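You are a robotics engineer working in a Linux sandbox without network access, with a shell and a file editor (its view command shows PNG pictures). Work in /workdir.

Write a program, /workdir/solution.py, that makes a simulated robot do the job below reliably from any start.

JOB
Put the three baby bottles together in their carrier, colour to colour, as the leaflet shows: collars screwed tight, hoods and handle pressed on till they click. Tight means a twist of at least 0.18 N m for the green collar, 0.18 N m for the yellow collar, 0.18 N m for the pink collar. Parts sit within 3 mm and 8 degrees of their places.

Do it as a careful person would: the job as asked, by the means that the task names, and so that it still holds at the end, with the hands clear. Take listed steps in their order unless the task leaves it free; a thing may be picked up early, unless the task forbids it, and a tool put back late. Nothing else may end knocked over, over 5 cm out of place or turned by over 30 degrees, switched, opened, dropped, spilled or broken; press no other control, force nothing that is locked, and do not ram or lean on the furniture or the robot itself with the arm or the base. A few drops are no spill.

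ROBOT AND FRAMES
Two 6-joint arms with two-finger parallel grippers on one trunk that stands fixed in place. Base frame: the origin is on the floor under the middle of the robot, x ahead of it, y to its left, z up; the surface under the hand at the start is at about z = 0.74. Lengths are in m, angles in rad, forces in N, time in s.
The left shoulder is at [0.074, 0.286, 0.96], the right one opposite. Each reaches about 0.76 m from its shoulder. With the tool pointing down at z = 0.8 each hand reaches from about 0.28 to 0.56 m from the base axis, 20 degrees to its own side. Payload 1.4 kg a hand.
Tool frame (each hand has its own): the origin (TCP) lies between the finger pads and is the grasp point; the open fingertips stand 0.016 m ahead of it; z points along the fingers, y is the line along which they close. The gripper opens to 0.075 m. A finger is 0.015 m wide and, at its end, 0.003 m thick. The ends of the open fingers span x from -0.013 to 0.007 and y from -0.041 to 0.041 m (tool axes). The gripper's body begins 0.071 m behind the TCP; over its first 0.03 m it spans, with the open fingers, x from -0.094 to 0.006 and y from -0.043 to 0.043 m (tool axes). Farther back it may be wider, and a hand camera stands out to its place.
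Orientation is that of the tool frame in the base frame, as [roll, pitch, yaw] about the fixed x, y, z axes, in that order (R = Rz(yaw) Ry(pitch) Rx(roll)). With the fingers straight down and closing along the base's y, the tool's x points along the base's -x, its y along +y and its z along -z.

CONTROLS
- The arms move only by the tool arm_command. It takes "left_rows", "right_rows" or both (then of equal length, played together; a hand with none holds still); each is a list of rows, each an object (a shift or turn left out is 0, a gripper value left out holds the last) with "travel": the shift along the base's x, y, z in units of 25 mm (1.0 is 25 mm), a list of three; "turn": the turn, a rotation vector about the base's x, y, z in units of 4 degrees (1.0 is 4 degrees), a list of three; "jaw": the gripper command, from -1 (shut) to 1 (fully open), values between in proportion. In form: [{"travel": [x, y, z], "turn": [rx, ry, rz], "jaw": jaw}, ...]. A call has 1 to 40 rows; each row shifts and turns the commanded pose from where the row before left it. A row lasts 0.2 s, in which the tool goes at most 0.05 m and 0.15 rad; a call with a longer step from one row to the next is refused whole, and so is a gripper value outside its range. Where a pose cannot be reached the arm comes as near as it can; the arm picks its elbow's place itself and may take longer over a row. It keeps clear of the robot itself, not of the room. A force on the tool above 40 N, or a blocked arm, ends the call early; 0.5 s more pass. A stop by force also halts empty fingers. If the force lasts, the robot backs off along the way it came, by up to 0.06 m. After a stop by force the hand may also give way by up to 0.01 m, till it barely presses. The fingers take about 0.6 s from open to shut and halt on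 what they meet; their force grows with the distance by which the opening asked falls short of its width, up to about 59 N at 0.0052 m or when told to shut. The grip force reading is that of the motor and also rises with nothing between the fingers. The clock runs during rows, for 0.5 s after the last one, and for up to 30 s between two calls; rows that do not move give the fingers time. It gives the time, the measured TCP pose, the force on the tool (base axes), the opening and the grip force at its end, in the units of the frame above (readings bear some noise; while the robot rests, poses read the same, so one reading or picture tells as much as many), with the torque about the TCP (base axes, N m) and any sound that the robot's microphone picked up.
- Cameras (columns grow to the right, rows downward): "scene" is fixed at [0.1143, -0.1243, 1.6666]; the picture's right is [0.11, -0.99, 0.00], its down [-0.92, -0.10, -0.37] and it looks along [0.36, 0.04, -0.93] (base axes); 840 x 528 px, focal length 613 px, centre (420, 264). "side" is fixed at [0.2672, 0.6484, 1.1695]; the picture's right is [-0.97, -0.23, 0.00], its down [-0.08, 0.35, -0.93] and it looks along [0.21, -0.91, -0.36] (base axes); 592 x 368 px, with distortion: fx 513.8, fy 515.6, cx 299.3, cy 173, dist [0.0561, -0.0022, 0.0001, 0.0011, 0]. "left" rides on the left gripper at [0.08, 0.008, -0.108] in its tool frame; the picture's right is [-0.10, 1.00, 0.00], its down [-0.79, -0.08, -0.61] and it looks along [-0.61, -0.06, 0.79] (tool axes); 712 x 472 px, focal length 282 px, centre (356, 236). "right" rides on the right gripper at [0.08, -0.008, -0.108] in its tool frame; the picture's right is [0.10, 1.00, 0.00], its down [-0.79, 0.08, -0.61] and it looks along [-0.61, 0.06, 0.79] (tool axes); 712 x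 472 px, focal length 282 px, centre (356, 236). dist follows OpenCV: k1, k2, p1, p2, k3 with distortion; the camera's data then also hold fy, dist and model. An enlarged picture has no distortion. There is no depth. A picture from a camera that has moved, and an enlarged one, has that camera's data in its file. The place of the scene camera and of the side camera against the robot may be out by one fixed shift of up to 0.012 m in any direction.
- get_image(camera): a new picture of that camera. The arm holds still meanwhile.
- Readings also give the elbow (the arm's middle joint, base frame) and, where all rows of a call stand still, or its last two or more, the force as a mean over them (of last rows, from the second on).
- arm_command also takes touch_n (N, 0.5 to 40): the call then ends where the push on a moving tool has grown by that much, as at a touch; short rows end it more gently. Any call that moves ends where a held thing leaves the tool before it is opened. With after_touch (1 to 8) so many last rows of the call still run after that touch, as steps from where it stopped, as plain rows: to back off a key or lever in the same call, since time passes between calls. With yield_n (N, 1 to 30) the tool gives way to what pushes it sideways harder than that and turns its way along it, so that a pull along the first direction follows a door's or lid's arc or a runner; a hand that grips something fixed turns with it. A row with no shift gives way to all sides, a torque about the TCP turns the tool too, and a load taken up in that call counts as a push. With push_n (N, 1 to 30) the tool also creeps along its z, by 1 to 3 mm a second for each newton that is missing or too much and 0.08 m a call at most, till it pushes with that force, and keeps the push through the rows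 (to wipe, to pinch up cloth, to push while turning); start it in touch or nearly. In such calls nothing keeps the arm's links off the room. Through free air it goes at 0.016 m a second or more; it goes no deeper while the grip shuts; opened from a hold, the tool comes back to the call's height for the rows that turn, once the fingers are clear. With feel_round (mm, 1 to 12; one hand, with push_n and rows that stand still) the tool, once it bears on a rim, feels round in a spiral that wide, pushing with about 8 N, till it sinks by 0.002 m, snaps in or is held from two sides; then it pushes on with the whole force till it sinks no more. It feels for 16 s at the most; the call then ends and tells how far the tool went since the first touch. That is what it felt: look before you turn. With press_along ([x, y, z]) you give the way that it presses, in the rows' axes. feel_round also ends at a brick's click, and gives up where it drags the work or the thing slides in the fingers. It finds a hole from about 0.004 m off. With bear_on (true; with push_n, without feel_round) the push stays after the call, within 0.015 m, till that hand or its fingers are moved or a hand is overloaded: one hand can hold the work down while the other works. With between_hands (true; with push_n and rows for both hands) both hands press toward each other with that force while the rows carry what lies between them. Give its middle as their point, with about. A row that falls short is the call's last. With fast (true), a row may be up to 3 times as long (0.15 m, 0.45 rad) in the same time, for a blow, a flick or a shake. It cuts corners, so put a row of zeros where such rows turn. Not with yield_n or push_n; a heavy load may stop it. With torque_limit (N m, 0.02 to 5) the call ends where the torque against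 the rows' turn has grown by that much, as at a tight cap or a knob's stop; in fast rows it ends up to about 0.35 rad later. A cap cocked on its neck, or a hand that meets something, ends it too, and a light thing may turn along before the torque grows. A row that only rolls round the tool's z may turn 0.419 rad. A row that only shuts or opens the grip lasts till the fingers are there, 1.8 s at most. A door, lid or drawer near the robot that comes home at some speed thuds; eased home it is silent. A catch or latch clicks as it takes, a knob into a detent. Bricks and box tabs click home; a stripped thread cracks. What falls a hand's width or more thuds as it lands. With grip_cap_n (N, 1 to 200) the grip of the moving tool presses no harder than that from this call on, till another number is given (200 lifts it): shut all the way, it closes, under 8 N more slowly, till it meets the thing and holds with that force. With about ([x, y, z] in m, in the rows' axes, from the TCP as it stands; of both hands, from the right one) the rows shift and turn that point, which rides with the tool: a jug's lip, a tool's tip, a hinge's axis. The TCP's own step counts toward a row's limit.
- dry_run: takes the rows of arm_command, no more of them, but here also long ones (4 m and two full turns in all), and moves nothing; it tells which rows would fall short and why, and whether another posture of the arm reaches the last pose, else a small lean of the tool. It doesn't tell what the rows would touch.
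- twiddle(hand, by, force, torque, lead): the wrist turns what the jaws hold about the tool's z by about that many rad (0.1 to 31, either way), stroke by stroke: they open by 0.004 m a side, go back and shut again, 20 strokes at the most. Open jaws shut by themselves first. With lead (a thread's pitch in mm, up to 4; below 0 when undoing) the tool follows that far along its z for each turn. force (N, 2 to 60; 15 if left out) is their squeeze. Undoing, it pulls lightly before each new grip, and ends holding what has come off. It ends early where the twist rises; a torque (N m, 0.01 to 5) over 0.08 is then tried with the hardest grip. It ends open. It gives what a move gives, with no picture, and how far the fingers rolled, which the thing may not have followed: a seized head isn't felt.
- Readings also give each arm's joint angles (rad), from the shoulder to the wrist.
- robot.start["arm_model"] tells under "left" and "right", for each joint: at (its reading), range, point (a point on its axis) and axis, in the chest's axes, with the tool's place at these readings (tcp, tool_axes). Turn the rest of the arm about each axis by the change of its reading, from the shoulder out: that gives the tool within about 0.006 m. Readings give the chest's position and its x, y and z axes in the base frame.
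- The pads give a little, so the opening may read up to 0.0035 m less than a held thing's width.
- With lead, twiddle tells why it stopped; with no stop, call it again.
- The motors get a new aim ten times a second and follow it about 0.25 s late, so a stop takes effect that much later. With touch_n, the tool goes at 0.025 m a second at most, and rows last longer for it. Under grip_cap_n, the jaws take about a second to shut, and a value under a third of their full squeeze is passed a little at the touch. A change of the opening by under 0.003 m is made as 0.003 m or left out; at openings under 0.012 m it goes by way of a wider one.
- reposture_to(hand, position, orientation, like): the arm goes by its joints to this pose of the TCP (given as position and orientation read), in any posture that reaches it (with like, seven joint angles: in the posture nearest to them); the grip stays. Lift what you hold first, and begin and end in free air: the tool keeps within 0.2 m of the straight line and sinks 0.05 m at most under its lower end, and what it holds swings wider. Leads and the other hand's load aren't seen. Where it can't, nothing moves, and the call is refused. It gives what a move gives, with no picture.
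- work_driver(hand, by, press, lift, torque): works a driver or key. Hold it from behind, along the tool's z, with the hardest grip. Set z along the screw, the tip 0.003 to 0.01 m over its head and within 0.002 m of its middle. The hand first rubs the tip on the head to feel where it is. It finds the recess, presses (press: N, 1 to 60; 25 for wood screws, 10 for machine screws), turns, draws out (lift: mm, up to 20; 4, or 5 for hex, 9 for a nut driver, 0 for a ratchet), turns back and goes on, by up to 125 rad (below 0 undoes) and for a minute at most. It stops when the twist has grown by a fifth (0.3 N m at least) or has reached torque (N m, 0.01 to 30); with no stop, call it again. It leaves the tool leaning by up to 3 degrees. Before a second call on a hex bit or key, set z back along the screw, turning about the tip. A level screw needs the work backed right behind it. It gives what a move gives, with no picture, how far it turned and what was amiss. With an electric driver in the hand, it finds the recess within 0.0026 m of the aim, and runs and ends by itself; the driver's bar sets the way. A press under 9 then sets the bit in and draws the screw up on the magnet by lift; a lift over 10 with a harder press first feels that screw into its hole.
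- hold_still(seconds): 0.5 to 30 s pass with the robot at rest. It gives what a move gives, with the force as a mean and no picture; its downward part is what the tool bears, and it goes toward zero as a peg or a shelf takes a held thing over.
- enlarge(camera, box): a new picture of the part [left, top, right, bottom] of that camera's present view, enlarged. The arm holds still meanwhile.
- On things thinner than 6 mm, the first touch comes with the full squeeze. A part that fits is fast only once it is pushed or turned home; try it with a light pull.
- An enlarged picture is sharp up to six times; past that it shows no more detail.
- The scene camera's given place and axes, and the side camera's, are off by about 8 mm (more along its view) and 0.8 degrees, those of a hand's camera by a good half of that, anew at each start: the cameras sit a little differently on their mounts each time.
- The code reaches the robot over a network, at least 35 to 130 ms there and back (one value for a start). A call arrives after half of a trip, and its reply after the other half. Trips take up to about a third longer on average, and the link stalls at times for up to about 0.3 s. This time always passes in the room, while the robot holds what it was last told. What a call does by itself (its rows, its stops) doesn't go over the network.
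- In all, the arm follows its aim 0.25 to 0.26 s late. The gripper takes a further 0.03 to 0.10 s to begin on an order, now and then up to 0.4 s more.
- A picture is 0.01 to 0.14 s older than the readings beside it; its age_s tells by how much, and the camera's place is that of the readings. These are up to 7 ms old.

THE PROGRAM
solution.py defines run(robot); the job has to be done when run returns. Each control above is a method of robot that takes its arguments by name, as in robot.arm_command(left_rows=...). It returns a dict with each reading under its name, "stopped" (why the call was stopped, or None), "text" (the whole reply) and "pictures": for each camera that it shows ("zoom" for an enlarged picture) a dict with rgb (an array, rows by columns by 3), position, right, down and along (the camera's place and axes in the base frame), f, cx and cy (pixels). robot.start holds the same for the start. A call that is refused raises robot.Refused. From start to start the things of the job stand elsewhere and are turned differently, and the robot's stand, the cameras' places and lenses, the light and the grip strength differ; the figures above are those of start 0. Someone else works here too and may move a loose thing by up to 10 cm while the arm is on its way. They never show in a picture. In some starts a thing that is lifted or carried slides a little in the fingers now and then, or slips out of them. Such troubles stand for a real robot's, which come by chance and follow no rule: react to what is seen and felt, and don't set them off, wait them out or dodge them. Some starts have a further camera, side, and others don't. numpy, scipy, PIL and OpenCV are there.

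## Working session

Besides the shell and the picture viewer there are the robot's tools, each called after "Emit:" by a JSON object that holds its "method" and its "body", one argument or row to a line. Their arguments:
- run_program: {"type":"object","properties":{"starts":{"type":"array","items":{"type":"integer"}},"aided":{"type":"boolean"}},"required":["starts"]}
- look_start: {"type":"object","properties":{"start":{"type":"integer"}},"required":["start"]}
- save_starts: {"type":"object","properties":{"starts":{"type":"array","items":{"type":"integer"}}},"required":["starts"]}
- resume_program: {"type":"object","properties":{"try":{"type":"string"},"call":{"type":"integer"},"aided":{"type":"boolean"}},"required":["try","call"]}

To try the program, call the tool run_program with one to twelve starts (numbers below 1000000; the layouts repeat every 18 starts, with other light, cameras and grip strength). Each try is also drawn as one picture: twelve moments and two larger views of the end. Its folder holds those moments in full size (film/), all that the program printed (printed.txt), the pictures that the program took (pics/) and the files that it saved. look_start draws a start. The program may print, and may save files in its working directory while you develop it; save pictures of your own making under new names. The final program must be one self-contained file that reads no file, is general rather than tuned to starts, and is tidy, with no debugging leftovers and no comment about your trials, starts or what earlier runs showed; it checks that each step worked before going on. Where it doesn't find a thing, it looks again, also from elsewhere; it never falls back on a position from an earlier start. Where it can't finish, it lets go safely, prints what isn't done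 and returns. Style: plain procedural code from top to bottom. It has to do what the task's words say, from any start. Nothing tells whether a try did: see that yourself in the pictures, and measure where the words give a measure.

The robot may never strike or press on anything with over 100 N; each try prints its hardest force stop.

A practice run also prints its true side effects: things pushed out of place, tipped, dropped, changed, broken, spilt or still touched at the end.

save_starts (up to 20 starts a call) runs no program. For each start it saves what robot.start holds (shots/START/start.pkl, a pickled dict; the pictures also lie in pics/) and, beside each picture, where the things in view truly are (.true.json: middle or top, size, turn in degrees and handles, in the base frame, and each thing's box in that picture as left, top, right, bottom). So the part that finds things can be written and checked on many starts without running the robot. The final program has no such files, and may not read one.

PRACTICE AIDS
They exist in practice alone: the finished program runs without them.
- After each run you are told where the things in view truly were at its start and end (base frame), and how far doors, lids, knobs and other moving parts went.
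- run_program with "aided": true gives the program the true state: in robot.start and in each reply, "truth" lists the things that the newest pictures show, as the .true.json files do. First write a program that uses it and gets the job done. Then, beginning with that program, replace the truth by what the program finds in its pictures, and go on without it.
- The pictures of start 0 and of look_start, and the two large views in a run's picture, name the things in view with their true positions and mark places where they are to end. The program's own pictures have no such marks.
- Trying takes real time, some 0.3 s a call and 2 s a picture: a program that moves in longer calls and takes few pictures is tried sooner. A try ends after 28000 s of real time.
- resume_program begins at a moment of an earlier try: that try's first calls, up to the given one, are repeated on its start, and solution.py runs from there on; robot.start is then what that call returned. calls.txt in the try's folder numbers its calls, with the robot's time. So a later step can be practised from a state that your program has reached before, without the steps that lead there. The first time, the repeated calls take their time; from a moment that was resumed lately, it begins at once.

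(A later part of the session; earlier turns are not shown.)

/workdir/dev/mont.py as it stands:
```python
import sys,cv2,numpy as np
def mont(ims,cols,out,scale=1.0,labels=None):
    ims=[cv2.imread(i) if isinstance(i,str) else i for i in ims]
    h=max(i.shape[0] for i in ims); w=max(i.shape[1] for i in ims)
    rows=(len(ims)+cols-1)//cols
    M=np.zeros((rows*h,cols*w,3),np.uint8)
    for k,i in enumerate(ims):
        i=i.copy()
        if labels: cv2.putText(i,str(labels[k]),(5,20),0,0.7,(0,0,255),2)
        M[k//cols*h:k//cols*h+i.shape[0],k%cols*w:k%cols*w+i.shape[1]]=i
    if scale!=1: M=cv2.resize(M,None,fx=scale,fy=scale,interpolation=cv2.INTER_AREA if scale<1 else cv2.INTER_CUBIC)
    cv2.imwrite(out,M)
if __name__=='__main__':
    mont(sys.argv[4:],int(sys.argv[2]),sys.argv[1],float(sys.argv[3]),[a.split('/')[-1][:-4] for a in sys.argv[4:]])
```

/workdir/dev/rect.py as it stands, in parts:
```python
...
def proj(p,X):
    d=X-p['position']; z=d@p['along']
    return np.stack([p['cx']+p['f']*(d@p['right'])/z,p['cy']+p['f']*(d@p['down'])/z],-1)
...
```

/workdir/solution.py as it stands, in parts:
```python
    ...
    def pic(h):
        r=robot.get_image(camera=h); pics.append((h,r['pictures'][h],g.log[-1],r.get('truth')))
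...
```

```bash
cd /workdir; cat > dev/an2.py <<'E'
import sys; sys.path.insert(0,'/workdir/dev')
from mv import *
from rect import proj
from mont import *
pics,log,st=pickle.load(open(sys.argv[1],'rb'))
ims=[]
for k in (1,4,5,6,9,10):
    h,p,l,tr=pics[k]
    im=p['rgb'][:,:,::-1].copy()
    for t in st['truth']:
        u=proj(p,np.array(t['centre'])); cv2.circle(im,tuple(int(v) for v in u),3,(0,0,255),-1)
    ims.append(im)
print(pics[1][3][:2])
mont(ims,2,'view/a.png')
E
python3 dev/an2.py runs/005_start2/d.pkl
```

```text
[{'name': 'bottle carrier', 'centre': [0.583, -0.005, 0.753], 'size': [0.23, 0.105, 0.027], 'yaw': -90.0, 'tilt': 0, 'foot_top_z': [0.74, 0.767]}, {'name': 'green baby bottle', 'centre': [0.615, 0.189, 0.796], 'size': [0.048, 0.048, 0.112], 'yaw': 56.0, 'tilt': 0, 'foot_top_z': [0.74, 0.852]}]
```

View /workdir/view/a.png

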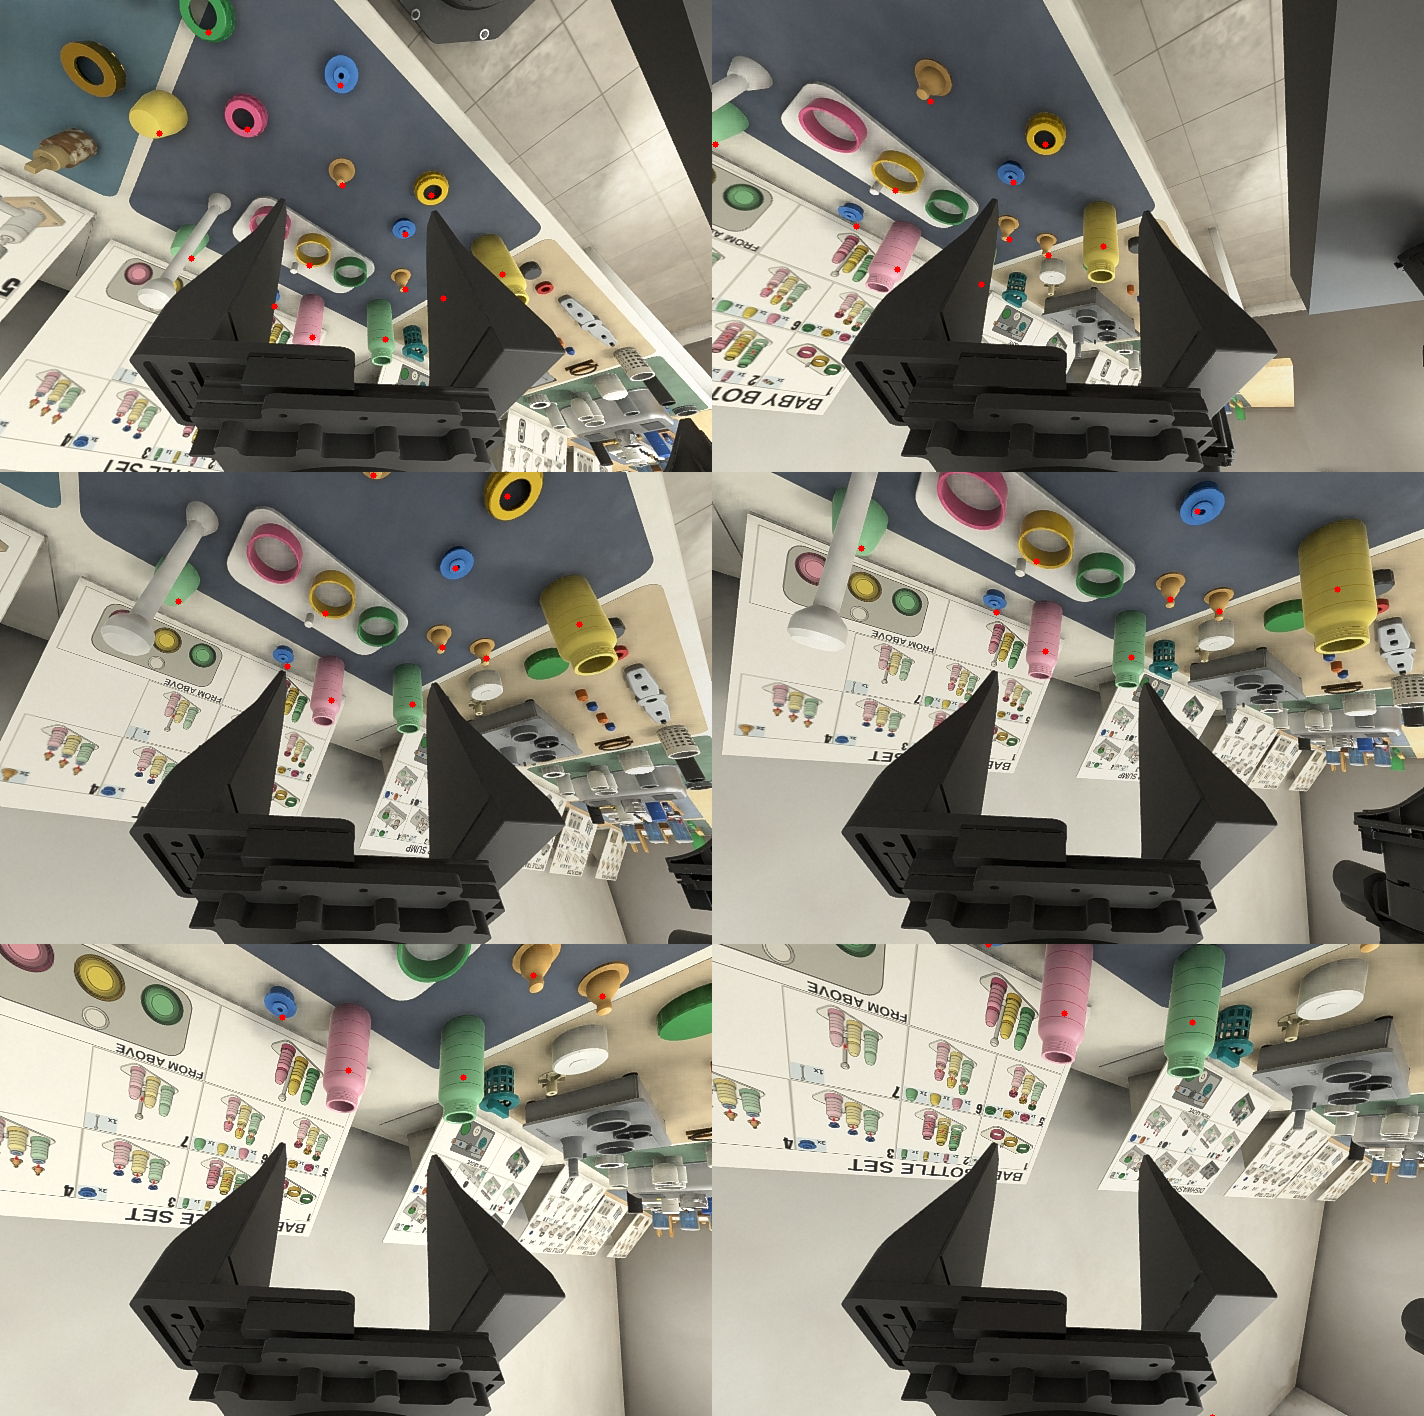

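```bash
cd /workdir; cat > dev/vis.py <<'E'
import numpy as np, cv2
from scipy.spatial.transform import Rotation
TABLE=0.74
UP=np.array([0.,0,1])
def rot(v): return Rotation.from_rotvec(v).as_matrix()
def rotvec(R): return Rotation.from_matrix(R).as_rotvec()
def unit(v): return v/np.linalg.norm(v,axis=-1,keepdims=True)

PROFILE={
 'bottle':[(0,0),(21,0),(23.2,1),(24,3),(24,86),(23.3,90),(21.5,94),(18.5,97.5),(17.3,100),(17.3,111.5),(16.8,112),(14,112)],
 'vent':[(0,0),(13.6,0),(13.6,12),(17,12),(17,13.5),(8.3,13.5),(8.3,16.3),(7.5,17),(3,17)],
 'teat':[(0,0),(17,0),(17,2.5),(11.6,2.5),(11.5,8),(10.5,15),(5,25),(4.9,28),(5.4,31),(4.8,34),(0,36)],
 'collar':[(0,0),(22.2,0),(22.2,10),(19.8,10),(19.8,17.4),(19.2,18),(12,18)],
 'hood':[(0,0),(22.4,0),(22.4,12),(16.7,40),(14.4,44.7),(0,44.7)],
 'handle':[(0,0),(15,0),(15,2),(8.8,18),(7,18),(7,150),(15,161),(15,170),(11.5,175),(0,175)],
 'ring':[(0,0),(27.5,0),(27.5,20.5),(27,21),(24.8,21)],
 'peg':[(0,0),(5,0),(5,17),(4,18),(0,18)],
}
def make_shape(profile):
    P=np.array(profile,float)*1e-3
    d=np.diff(P,axis=0); N=unit(np.c_[d[:,1],-d[:,0]])
    if P[-1,0]>0: N=np.r_[N,[[-1.,0]]]
    zs=np.linspace(0,P[:,1].max(),400)
    side=np.flatnonzero(d[:,1]>0)
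    rs=np.zeros_like(zs)
    for i in side:
        m=(zs>=P[i,1])&(zs<=P[i+1,1]); rs[m]=np.maximum(rs[m],np.interp(zs[m],P[i:i+2,1],P[i:i+2,0]))
    return {'P':P,'N':N,'zs':zs,'rs':rs,'height':P[:,1].max(),'radius':P[:,0].max()}
SHAPE={k:make_shape(v) for k,v in PROFILE.items()}

def pierces(shape,p,a,X,C,margin=0.0,behind=False):
    """Which sight lines from the points X to the camera C pass through the part."""
    d=unit(C-X)*(-1 if behind else 1); o=X-p
    oz,dz=o@a,d@a
    oh,dh=o-np.outer(oz,a),d-np.outer(dz,a)
    A=np.maximum((dh*dh).sum(1),1e-9); B=(oh*dh).sum(1); Cc=(oh*oh).sum(1)
    disc=B*B-A*(Cc-(shape['radius']+max(margin,0))**2)
    s=np.sqrt(np.maximum(disc,0)); t0,t1=(-B-s)/A,(-B+s)/A
    dz=np.where(abs(dz)<1e-6,1e-6,dz)
    ta,tb=-oz/dz,(shape['height']-oz)/dz
    t0=np.maximum(np.maximum(t0,np.minimum(ta,tb)),0.0005); t1=np.minimum(t1,np.maximum(ta,tb))
    if not behind: t1=np.minimum(t1,np.linalg.norm(C-X,axis=1))
    hit=np.zeros(len(X),bool); k=np.flatnonzero((disc>0)&(t1>t0))
    if len(k):
        t=t0[k,None]+(t1-t0)[k,None]*np.linspace(0.01,0.99,40)
        rho=np.sqrt(np.maximum(A[k,None]*t*t+2*B[k,None]*t+Cc[k,None],0))
        hit[k]=(rho<np.interp(oz[k,None]+t*dz[k,None],shape['zs'],shape['rs'])+margin).any(1)
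    return hit

def outline(shape,p,a,C,gap=0.002):
    """Points on a part's visible outline, with a direction along it and one out of the part; kind 0 outline,1 hole"""
    v=C-p; H=v@a; ex=v-H*a; D=np.linalg.norm(ex)
    ex=ex/D if D>1e-6 else unit(np.cross(a,[0.3,0.5,0.7])); D=max(D,1e-6)
    ey=np.cross(a,ex); P,N=shape['P'],shape['N']
    X,T,O,K=[],[],[],[]
    for i in range(1,len(N)):
        r,z=P[i]
        ph=np.linspace(0,2*np.pi,max(12,int(2*np.pi*r/gap)),endpoint=False)
        hole=i==len(P)-1
        if N[i-1,0]*N[i,1]-N[i-1,1]*N[i,0]<=0: continue
        f0=N[i-1,0]*(D*np.cos(ph)-r)+N[i-1,1]*(H-z)>0; f1=N[i,0]*(D*np.cos(ph)-r)+N[i,1]*(H-z)>0
        ph=ph[f0 if hole else f0!=f1]
        e=np.outer(np.cos(ph),ex)+np.outer(np.sin(ph),ey); n=N[i-1]+N[i]
        X.append(p+z*a+r*e); T.append(np.cross(a,e)); O.append(-e if hole else n[0]*e+n[1]*a); K.append(np.full(len(ph),int(hole)))
    for i in range(len(P)-1):
        if abs(N[i,0])<1e-6: continue
        c=(N[i,0]*P[i,0]-N[i,1]*(H-P[i,1]))/(N[i,0]*D)
        if abs(c)>=1: continue
        n=int(np.linalg.norm(P[i+1]-P[i])/gap+0.5)
        s=P[i]+np.outer((np.arange(n)+0.5)/max(n,1),P[i+1]-P[i])
        for sg in(-1,1):
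            e=c*ex+sg*np.sqrt(1-c*c)*ey
            X.append(p+np.outer(s[:,1],a)+np.outer(s[:,0],e)); d=P[i+1]-P[i]
            T.append(np.tile(unit(d[0]*e+d[1]*a),(n,1))); O.append(np.tile(N[i,0]*e+N[i,1]*a,(n,1))); K.append(np.zeros(n,int))
    X,T,O,K=np.concatenate(X),np.concatenate(T),np.concatenate(O),np.concatenate(K)
    keep=~pierces(shape,p,a,X,C,-0.0002)&((K==1)|~pierces(shape,p,a,X+0.0006*unit(O),C,-0.0002,True))
    return X[keep],T[keep],O[keep],K[keep]

def make_view(pic):
    rgb=pic['rgb'].astype(np.float32)/255
    return {'rgb':rgb,'C':np.array(pic['position'],float),'R':Rotation.from_matrix(np.array([pic['right'],pic['down'],pic['along']]).T).as_matrix(),'f':pic['f'],'c':np.array([pic['cx'],pic['cy']])-0.5}
def project(v,X):
    d=(X-v['C'])@v['R']
    return v['c']+v['f']*d[...,:2]/np.maximum(d[...,2:],1e-3),d[...,2]

HUE={'green':(135,30),'yellow':(50,13),'pink':(340,22),'blue':(213,16),'amber':(34,10)}
def belongs(rgb,colour):
    hsv=cv2.cvtColor(np.ascontiguousarray(rgb,np.float32),cv2.COLOR_RGB2HSV); h,s,val=hsv[...,0],hsv[...,1],hsv[...,2]
    if colour=='white': return np.clip((0.3-s)/0.1,0,1)*np.clip((val-0.3)/0.15,0,1)
    mid,w=HUE[colour]; dh=abs((h-mid+180)%360-180)
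    s0={'green':.14,'yellow':.3,'pink':.13,'blue':.42,'amber':.33}[colour]
    return np.clip((1.4*w-dh)/(0.5*w),0,1)*np.clip((s-s0)/0.1,0,1)*np.clip((val-0.1)/0.1,0,1)

def pieces(b):
    return [(SHAPE[k],c,b['p']+b['R']@o,b['R'][:,2]) for k,c,o in b['parts']]

def find_edges(v,X,T,O,K,colour,reach):
    u,z=project(v,X); t=unit(project(v,X+1e-4*T)[0]-u); n=np.c_[t[:,1],-t[:,0]]
    n*=np.where(((project(v,X+1e-4*O)[0]-u)*n).sum(1)<0,-1,1)[:,None]
    h,w=v['rgb'].shape[:2]
    L=int(reach)+4; s=np.arange(-L,L+1.)
    G=(u[:,None,None]+s[None,:,None,None]*n[:,None,None]+np.array([-1.,0,1])[None,None,:,None]*t[:,None,None]).astype(np.float32)
    line=cv2.remap(v['rgb'],G[...,0].reshape(len(u),-1),G[...,1].reshape(len(u),-1),cv2.INTER_LINEAR,borderMode=cv2.BORDER_REPLICATE).reshape(len(u),len(s),3,3).mean(2)
    m=belongs(line,colour)
    g=np.linalg.norm(line[:,2:]-line[:,:-2],axis=2)
    mid=g[:,3:-3]; peak=(mid>=g[:,2:-4])&(mid>g[:,4:-2])
    inner=np.maximum(m[:,2:-6],m[:,1:-7]); outer=np.minimum(m[:,6:-2],m[:,7:-1])
    off=s[4:-4]
    score=peak*np.minimum(mid/0.12,1)*(0.1+inner)*np.where(K[:,None]==1,1,1-0.7*outer)*np.exp(-0.5*(off/(0.8*reach))**2)*(0.7+0.3*np.minimum(mid/0.4,1))
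    j=score.argmax(1); i=np.arange(len(u))
    a,b,c=g[i,j+2],g[i,j+3],g[i,j+4]
    d=off[j]+np.clip(0.5*(a-c)/np.minimum(a-2*b+c,-1e-6),-.5,.5)
    seen=(z>0.02)&(u[:,0]>2)&(u[:,0]<w-3)&(u[:,1]>2)&(u[:,1]<h-3)
    return u,n,d,seen*(score[i,j]>0.15)*np.minimum(score[i,j]*1.5,1),seen

def fit(v,bodies,cam_sigma,reaches=(12,8,5,3,3),hidden=None):
    """refine camera and bodies. body['sigma']: 6 (shift, turn) in world axes"""
    C0,R0=v['C'].copy(),v['R'].copy(); start=[(b['p'].copy(),b['R'].copy()) for b in bodies]
    n=6+6*len(bodies)
    W=1/np.maximum(np.concatenate([cam_sigma]+[b['sigma'] for b in bodies]),1e-6)**2
    for reach in reaches:
        obs=[]
        every=[(k,)+pc for k,b in enumerate(bodies) for pc in pieces(b)]
        for j,(k,shape,colour,p,a) in enumerate(every):
            z=(p+a*shape['height']/2-v['C'])@v['R'][:,2]
            if z<0.02: continue
            X,T,O,K=outline(shape,p,a,v['C'],max(0.0012,3*z/v['f']))
            keep=np.ones(len(X),bool)
            for i,(_,s2,_,p2,a2) in enumerate(every):
                if i!=j: keep&=~pierces(s2,p2,a2,X,v['C'],0.0003)
            if hidden: keep&=~hidden(v,X)
            if keep.sum()<3: continue
            X=X[keep]
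            u,nn,d,w,seen=find_edges(v,X,T[keep],O[keep],K[keep],colour,reach)
            obs.append((k,(X[seen]-bodies[k]['p'])@bodies[k]['R'],nn[seen],((u*nn).sum(1)+d)[seen],w[seen],u[seen],d[seen]))
        for it in range(4):
            err=np.concatenate([v['C']-C0,rotvec(v['R']@R0.T)]+[np.r_[b['p']-s[0],rotvec(b['R']@s[1].T)] for b,s in zip(bodies,start)])
            Hs=np.diag(W); g=-W*err; res=[]
            scale=max(0.7,reach*(0.5,0.35,0.25,0.2)[it])
            for k,L,nn,goal,w,_,_ in obs:
                b=bodies[k]; X=b['p']+L@b['R'].T; u,z=project(v,X)
                r=goal-(u*nn).sum(1); res.append(r)
                G=np.c_[nn*v['f'],-((u-v['c'])*nn).sum(1)]/z[:,None]@v['R'].T
                J=np.c_[-G,-np.cross(X-v['C'],G),G,np.cross(X-b['p'],G)]
                ww=w/(1+(r/scale)**2)**2/(2*scale)**2
                ix=np.r_[0:6,6+6*k:12+6*k]
                Hs[np.ix_(ix,ix)]+=J.T@(J*ww[:,None]); g[ix]+=J.T@(ww*r)
            x=np.linalg.solve(Hs,g)
            v['C']=v['C']+x[:3]; v['R']=rot(x[3:6])@v['R']
            for k,b in enumerate(bodies):
                b['p']=b['p']+x[6+6*k:9+6*k]; b['R']=rot(x[9+6*k:12+6*k])@b['R']
    for b in bodies: b['seen']=b['good']=0
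    v['obs']=obs; v['res']=res
    for (k,L,nn,goal,w,_,_),r in zip(obs,res):
        bodies[k]['seen']+=len(r); bodies[k]['good']+=int(((abs(r)<1.2)&(w>0.3)).sum())
    return np.linalg.inv(Hs)

def draw(v,bodies,s=2):
    im=cv2.resize((v['rgb'][:,:,::-1]*255).astype(np.uint8),None,fx=s,fy=s,interpolation=cv2.INTER_CUBIC)
    for (k,L,nn,goal,w,_,_),r in zip(v['obs'],v['res']):
        u=project(v,bodies[k]['p']+L@bodies[k]['R'].T)[0]
        for a,rr,ww in zip(u,r,w):
            cv2.circle(im,tuple(int(round(((t+.5)*s-.5)*8)) for t in a),8,(0,0,255) if abs(rr)<1.2 and ww>.3 else (255,255,0),-1,cv2.LINE_AA,3)
    return im

RING_X,RING_Y,PLATE,PEG_Y=0.075,-0.018,0.006,0.036
def from_truth(truth):
    B=[]
    for t in truth:
        w=t['name'].split(); kind={'carrier':'carrier','bottle':'bottle','insert':'vent','teat':'teat','collar':'collar','hood':'hood'}[w[-1]]
        p=np.array([t['centre'][0],t['centre'][1],t['foot_top_z'][0]],float)
        if kind=='carrier':
            parts=[('ring',c,np.array([x*RING_X,RING_Y,PLATE])) for c,x in (('green',-1),('yellow',0),('pink',1))]
            B.append({'kind':kind,'p':p,'R':rot([0,0,np.radians(t['yaw'])]),'parts':parts})
        else:
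            c={'vent':'blue','teat':'amber'}.get(kind,w[0])
            B.append({'kind':kind,'colour':c,'p':p,'R':np.eye(3),'parts':[(kind,c,np.zeros(3))]})
    return B
E
cat > dev/an3.py <<'E'
import sys,time,pickle; sys.path.insert(0,'/workdir/dev')
from vis import *
from mont import *
np.set_printoptions(precision=1,suppress=True,linewidth=200)
pics,log,st=pickle.load(open(sys.argv[1],'rb'))
ims=[]
for k in (4,6):
    h,p,l,tr=pics[k]
    v=make_view(p); B=from_truth(st['truth'])
    for b in B: b['sigma']=np.array([.0004,.0004,0,0,0,0.005 if b['kind']=='carrier' else 0])
    t=time.time();C0,R0=v['C'],v['R']
    fit(v,B,[.01]*3+[.05]*3,(20,14,10,6,4,3))
    print(time.time()-t,(v['C']-C0)*1e3,np.degrees(rotvec(v['R']@R0.T)),[(b['kind'],b['good'],b['seen']) for b in B])
    ims.append(draw(v,B)[:640])
mont(ims,1,'view/a.png')
E
python3 dev/an3.py runs/005_start2/d.pkl
```

```text
0.3845083713531494 [-1.4  1.1 -3.7] [ 0.7 -2.2  1.5] [('carrier', 198, 290), ('bottle', 0, 88), ('vent', 39, 42), ('teat', 33, 34), ('bottle', 101, 109), ('vent', 42, 43), ('teat', 36, 40), ('bottle', 81, 93), ('vent', 0, 0), ('teat', 52, 56), ('collar', 0, 0), ('hood', 26, 29), ('collar', 69, 72), ('hood', 0, 0), ('collar', 0, 0), ('hood', 0, 0)]
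0.38649463653564453 [ 0.7 -0.6  1.9] [-0.4 -2.2  1.5] [('carrier', 220, 338), ('bottle', 86, 98), ('vent', 39, 42), ('teat', 33, 46), ('bottle', 148, 160), ('vent', 55, 61), ('teat', 40, 48), ('bottle', 87, 101), ('vent', 0, 0), ('teat', 0, 0), ('collar', 0, 0), ('hood', 52, 69), ('collar', 0, 0), ('hood', 0, 0), ('collar', 0, 0), ('hood', 0, 0)]
```

View /workdir/view/a.png

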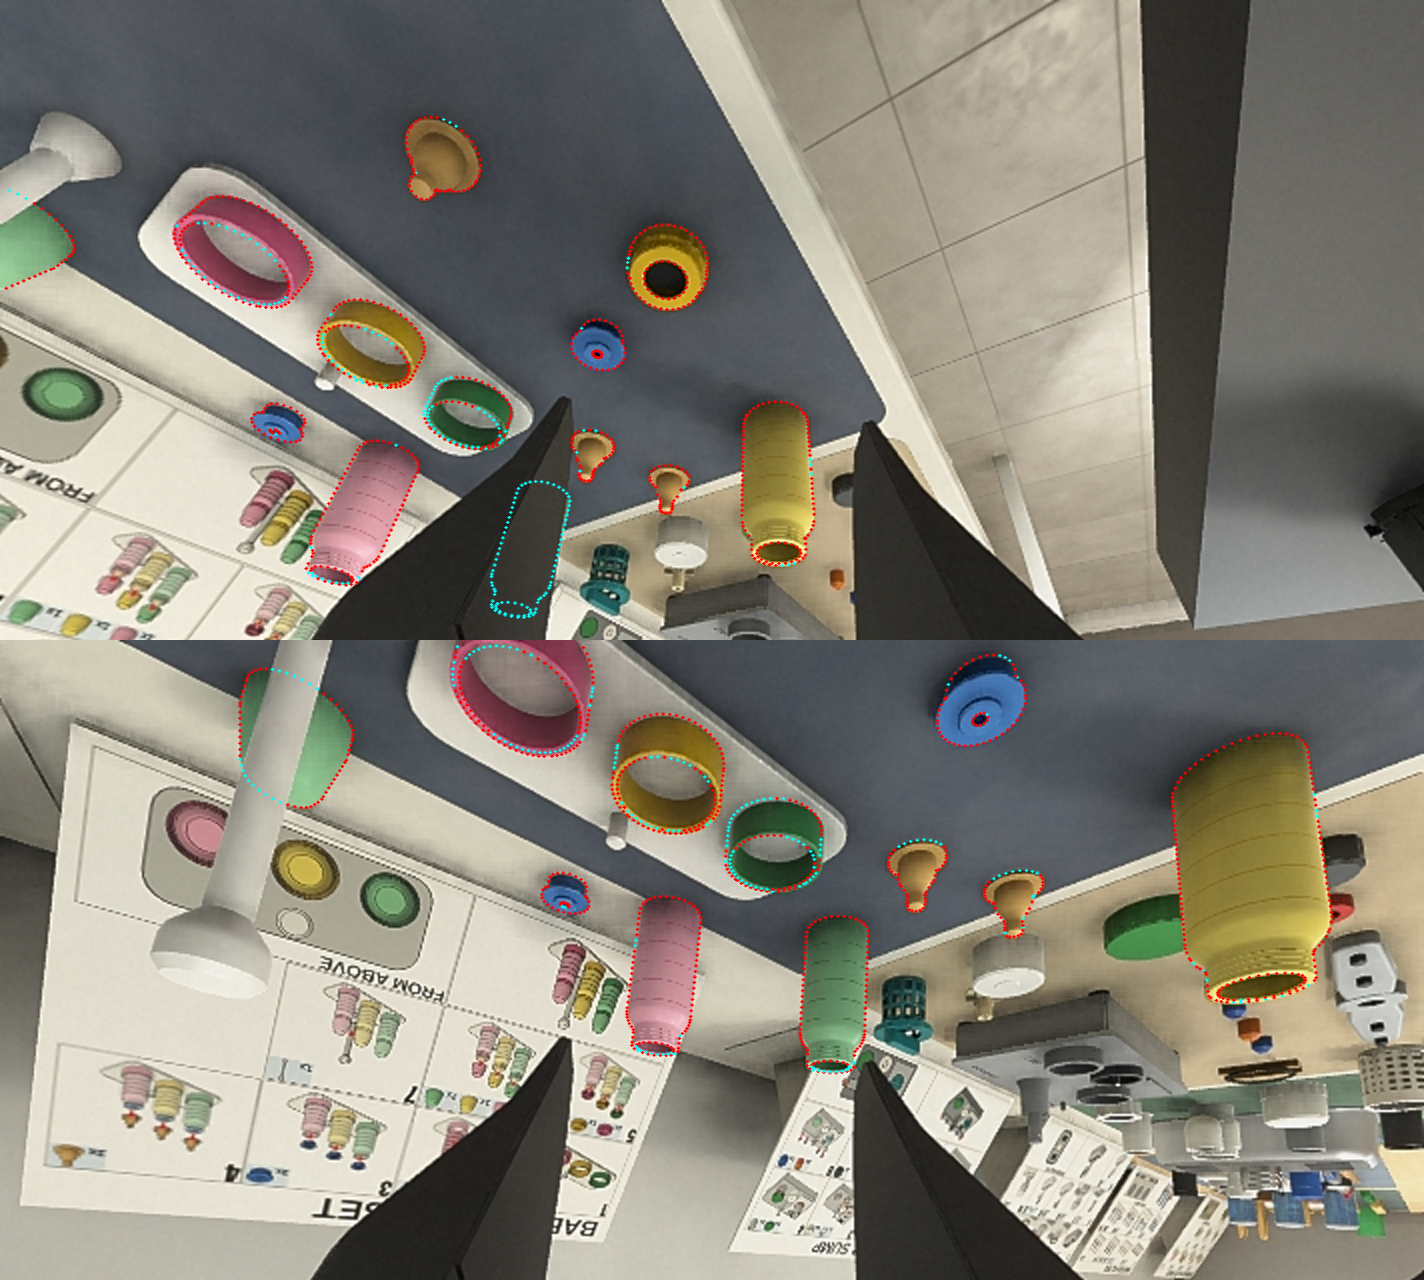

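```bash
cd /workdir; cat > dev/an4.py <<'E'
import sys,time,pickle,json; sys.path.insert(0,'/workdir/dev')
from vis import *
from mont import *
np.set_printoptions(precision=2,suppress=True,linewidth=200)
st=pickle.load(open('shots/2/start.pkl','rb')); truth=json.load(open('shots/2/pics/000_scene.true.json'))['things']
v=make_view(st['pictures']['scene']); B=from_truth(truth)[1:]
for b in B: b['sigma']=np.array([.0003,.0003,0,0,0,0])
C0,R0=v['C'],v['R']
fit(v,B,[.01]*3+[.02]*3,(14,10,6,4,3)); print((v['C']-C0)*1e3,np.degrees(rotvec(v['R']@R0.T)))
p=json.load(open('runs/002_start2/pics/006_zoom.json')); p['rgb']=cv2.imread('runs/002_start2/pics/006_zoom.png')[:,:,::-1]
z=make_view(p); z['C'],z['R']=v['C'],v['R']
Rc=rot([0,0,-np.pi/2]);pc=np.array([.583,-.005,.74])
B=[{'p':pc+Rc@[x*.072,-.018,.006],'R':np.eye(3),'parts':[('ring',c,np.zeros(3))],'sigma':np.array([.01,.01,0,0,0,0])} for c,x in(('green',-1),('yellow',0),('pink',1))]
B.append({'p':pc+Rc@[0,.036,.006],'R':np.eye(3),'parts':[('peg','white',np.zeros(3))],'sigma':np.array([.01,.01,0,0,0,0])})
fit(z,B,[0]*6,(14,10,6,4,3))
for b in B: print((b['p']-pc)@Rc*1e3,b['good'],b['seen'])
im=draw(z,B)
for zz in (0,.006):
  for x,y in[(-.115,-.0525),(.115,-.0525),(.115,.0525),(-.115,.0525),(0,.0525),(0,-.0525),(.115,0),(-.115,0)]:
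    cv2.circle(im,tuple(int(t*2+.5) for t in project(z,pc+Rc@[x,y,zz])[0]),2,(0,255,0),-1)
cv2.imwrite('view/a.png',im)
E
python3 dev/an4.py
```

```text
[ 2.39  8.53 -3.93] [ 0.21 -0.2  -0.33]
[-76.24 -19.8    6.  ] 228 306
[ -0.16 -19.81   6.  ] 226 306
[ 75.89 -19.72   6.  ] 216 306
[-0.64 35.14  6.  ] 40 54
```

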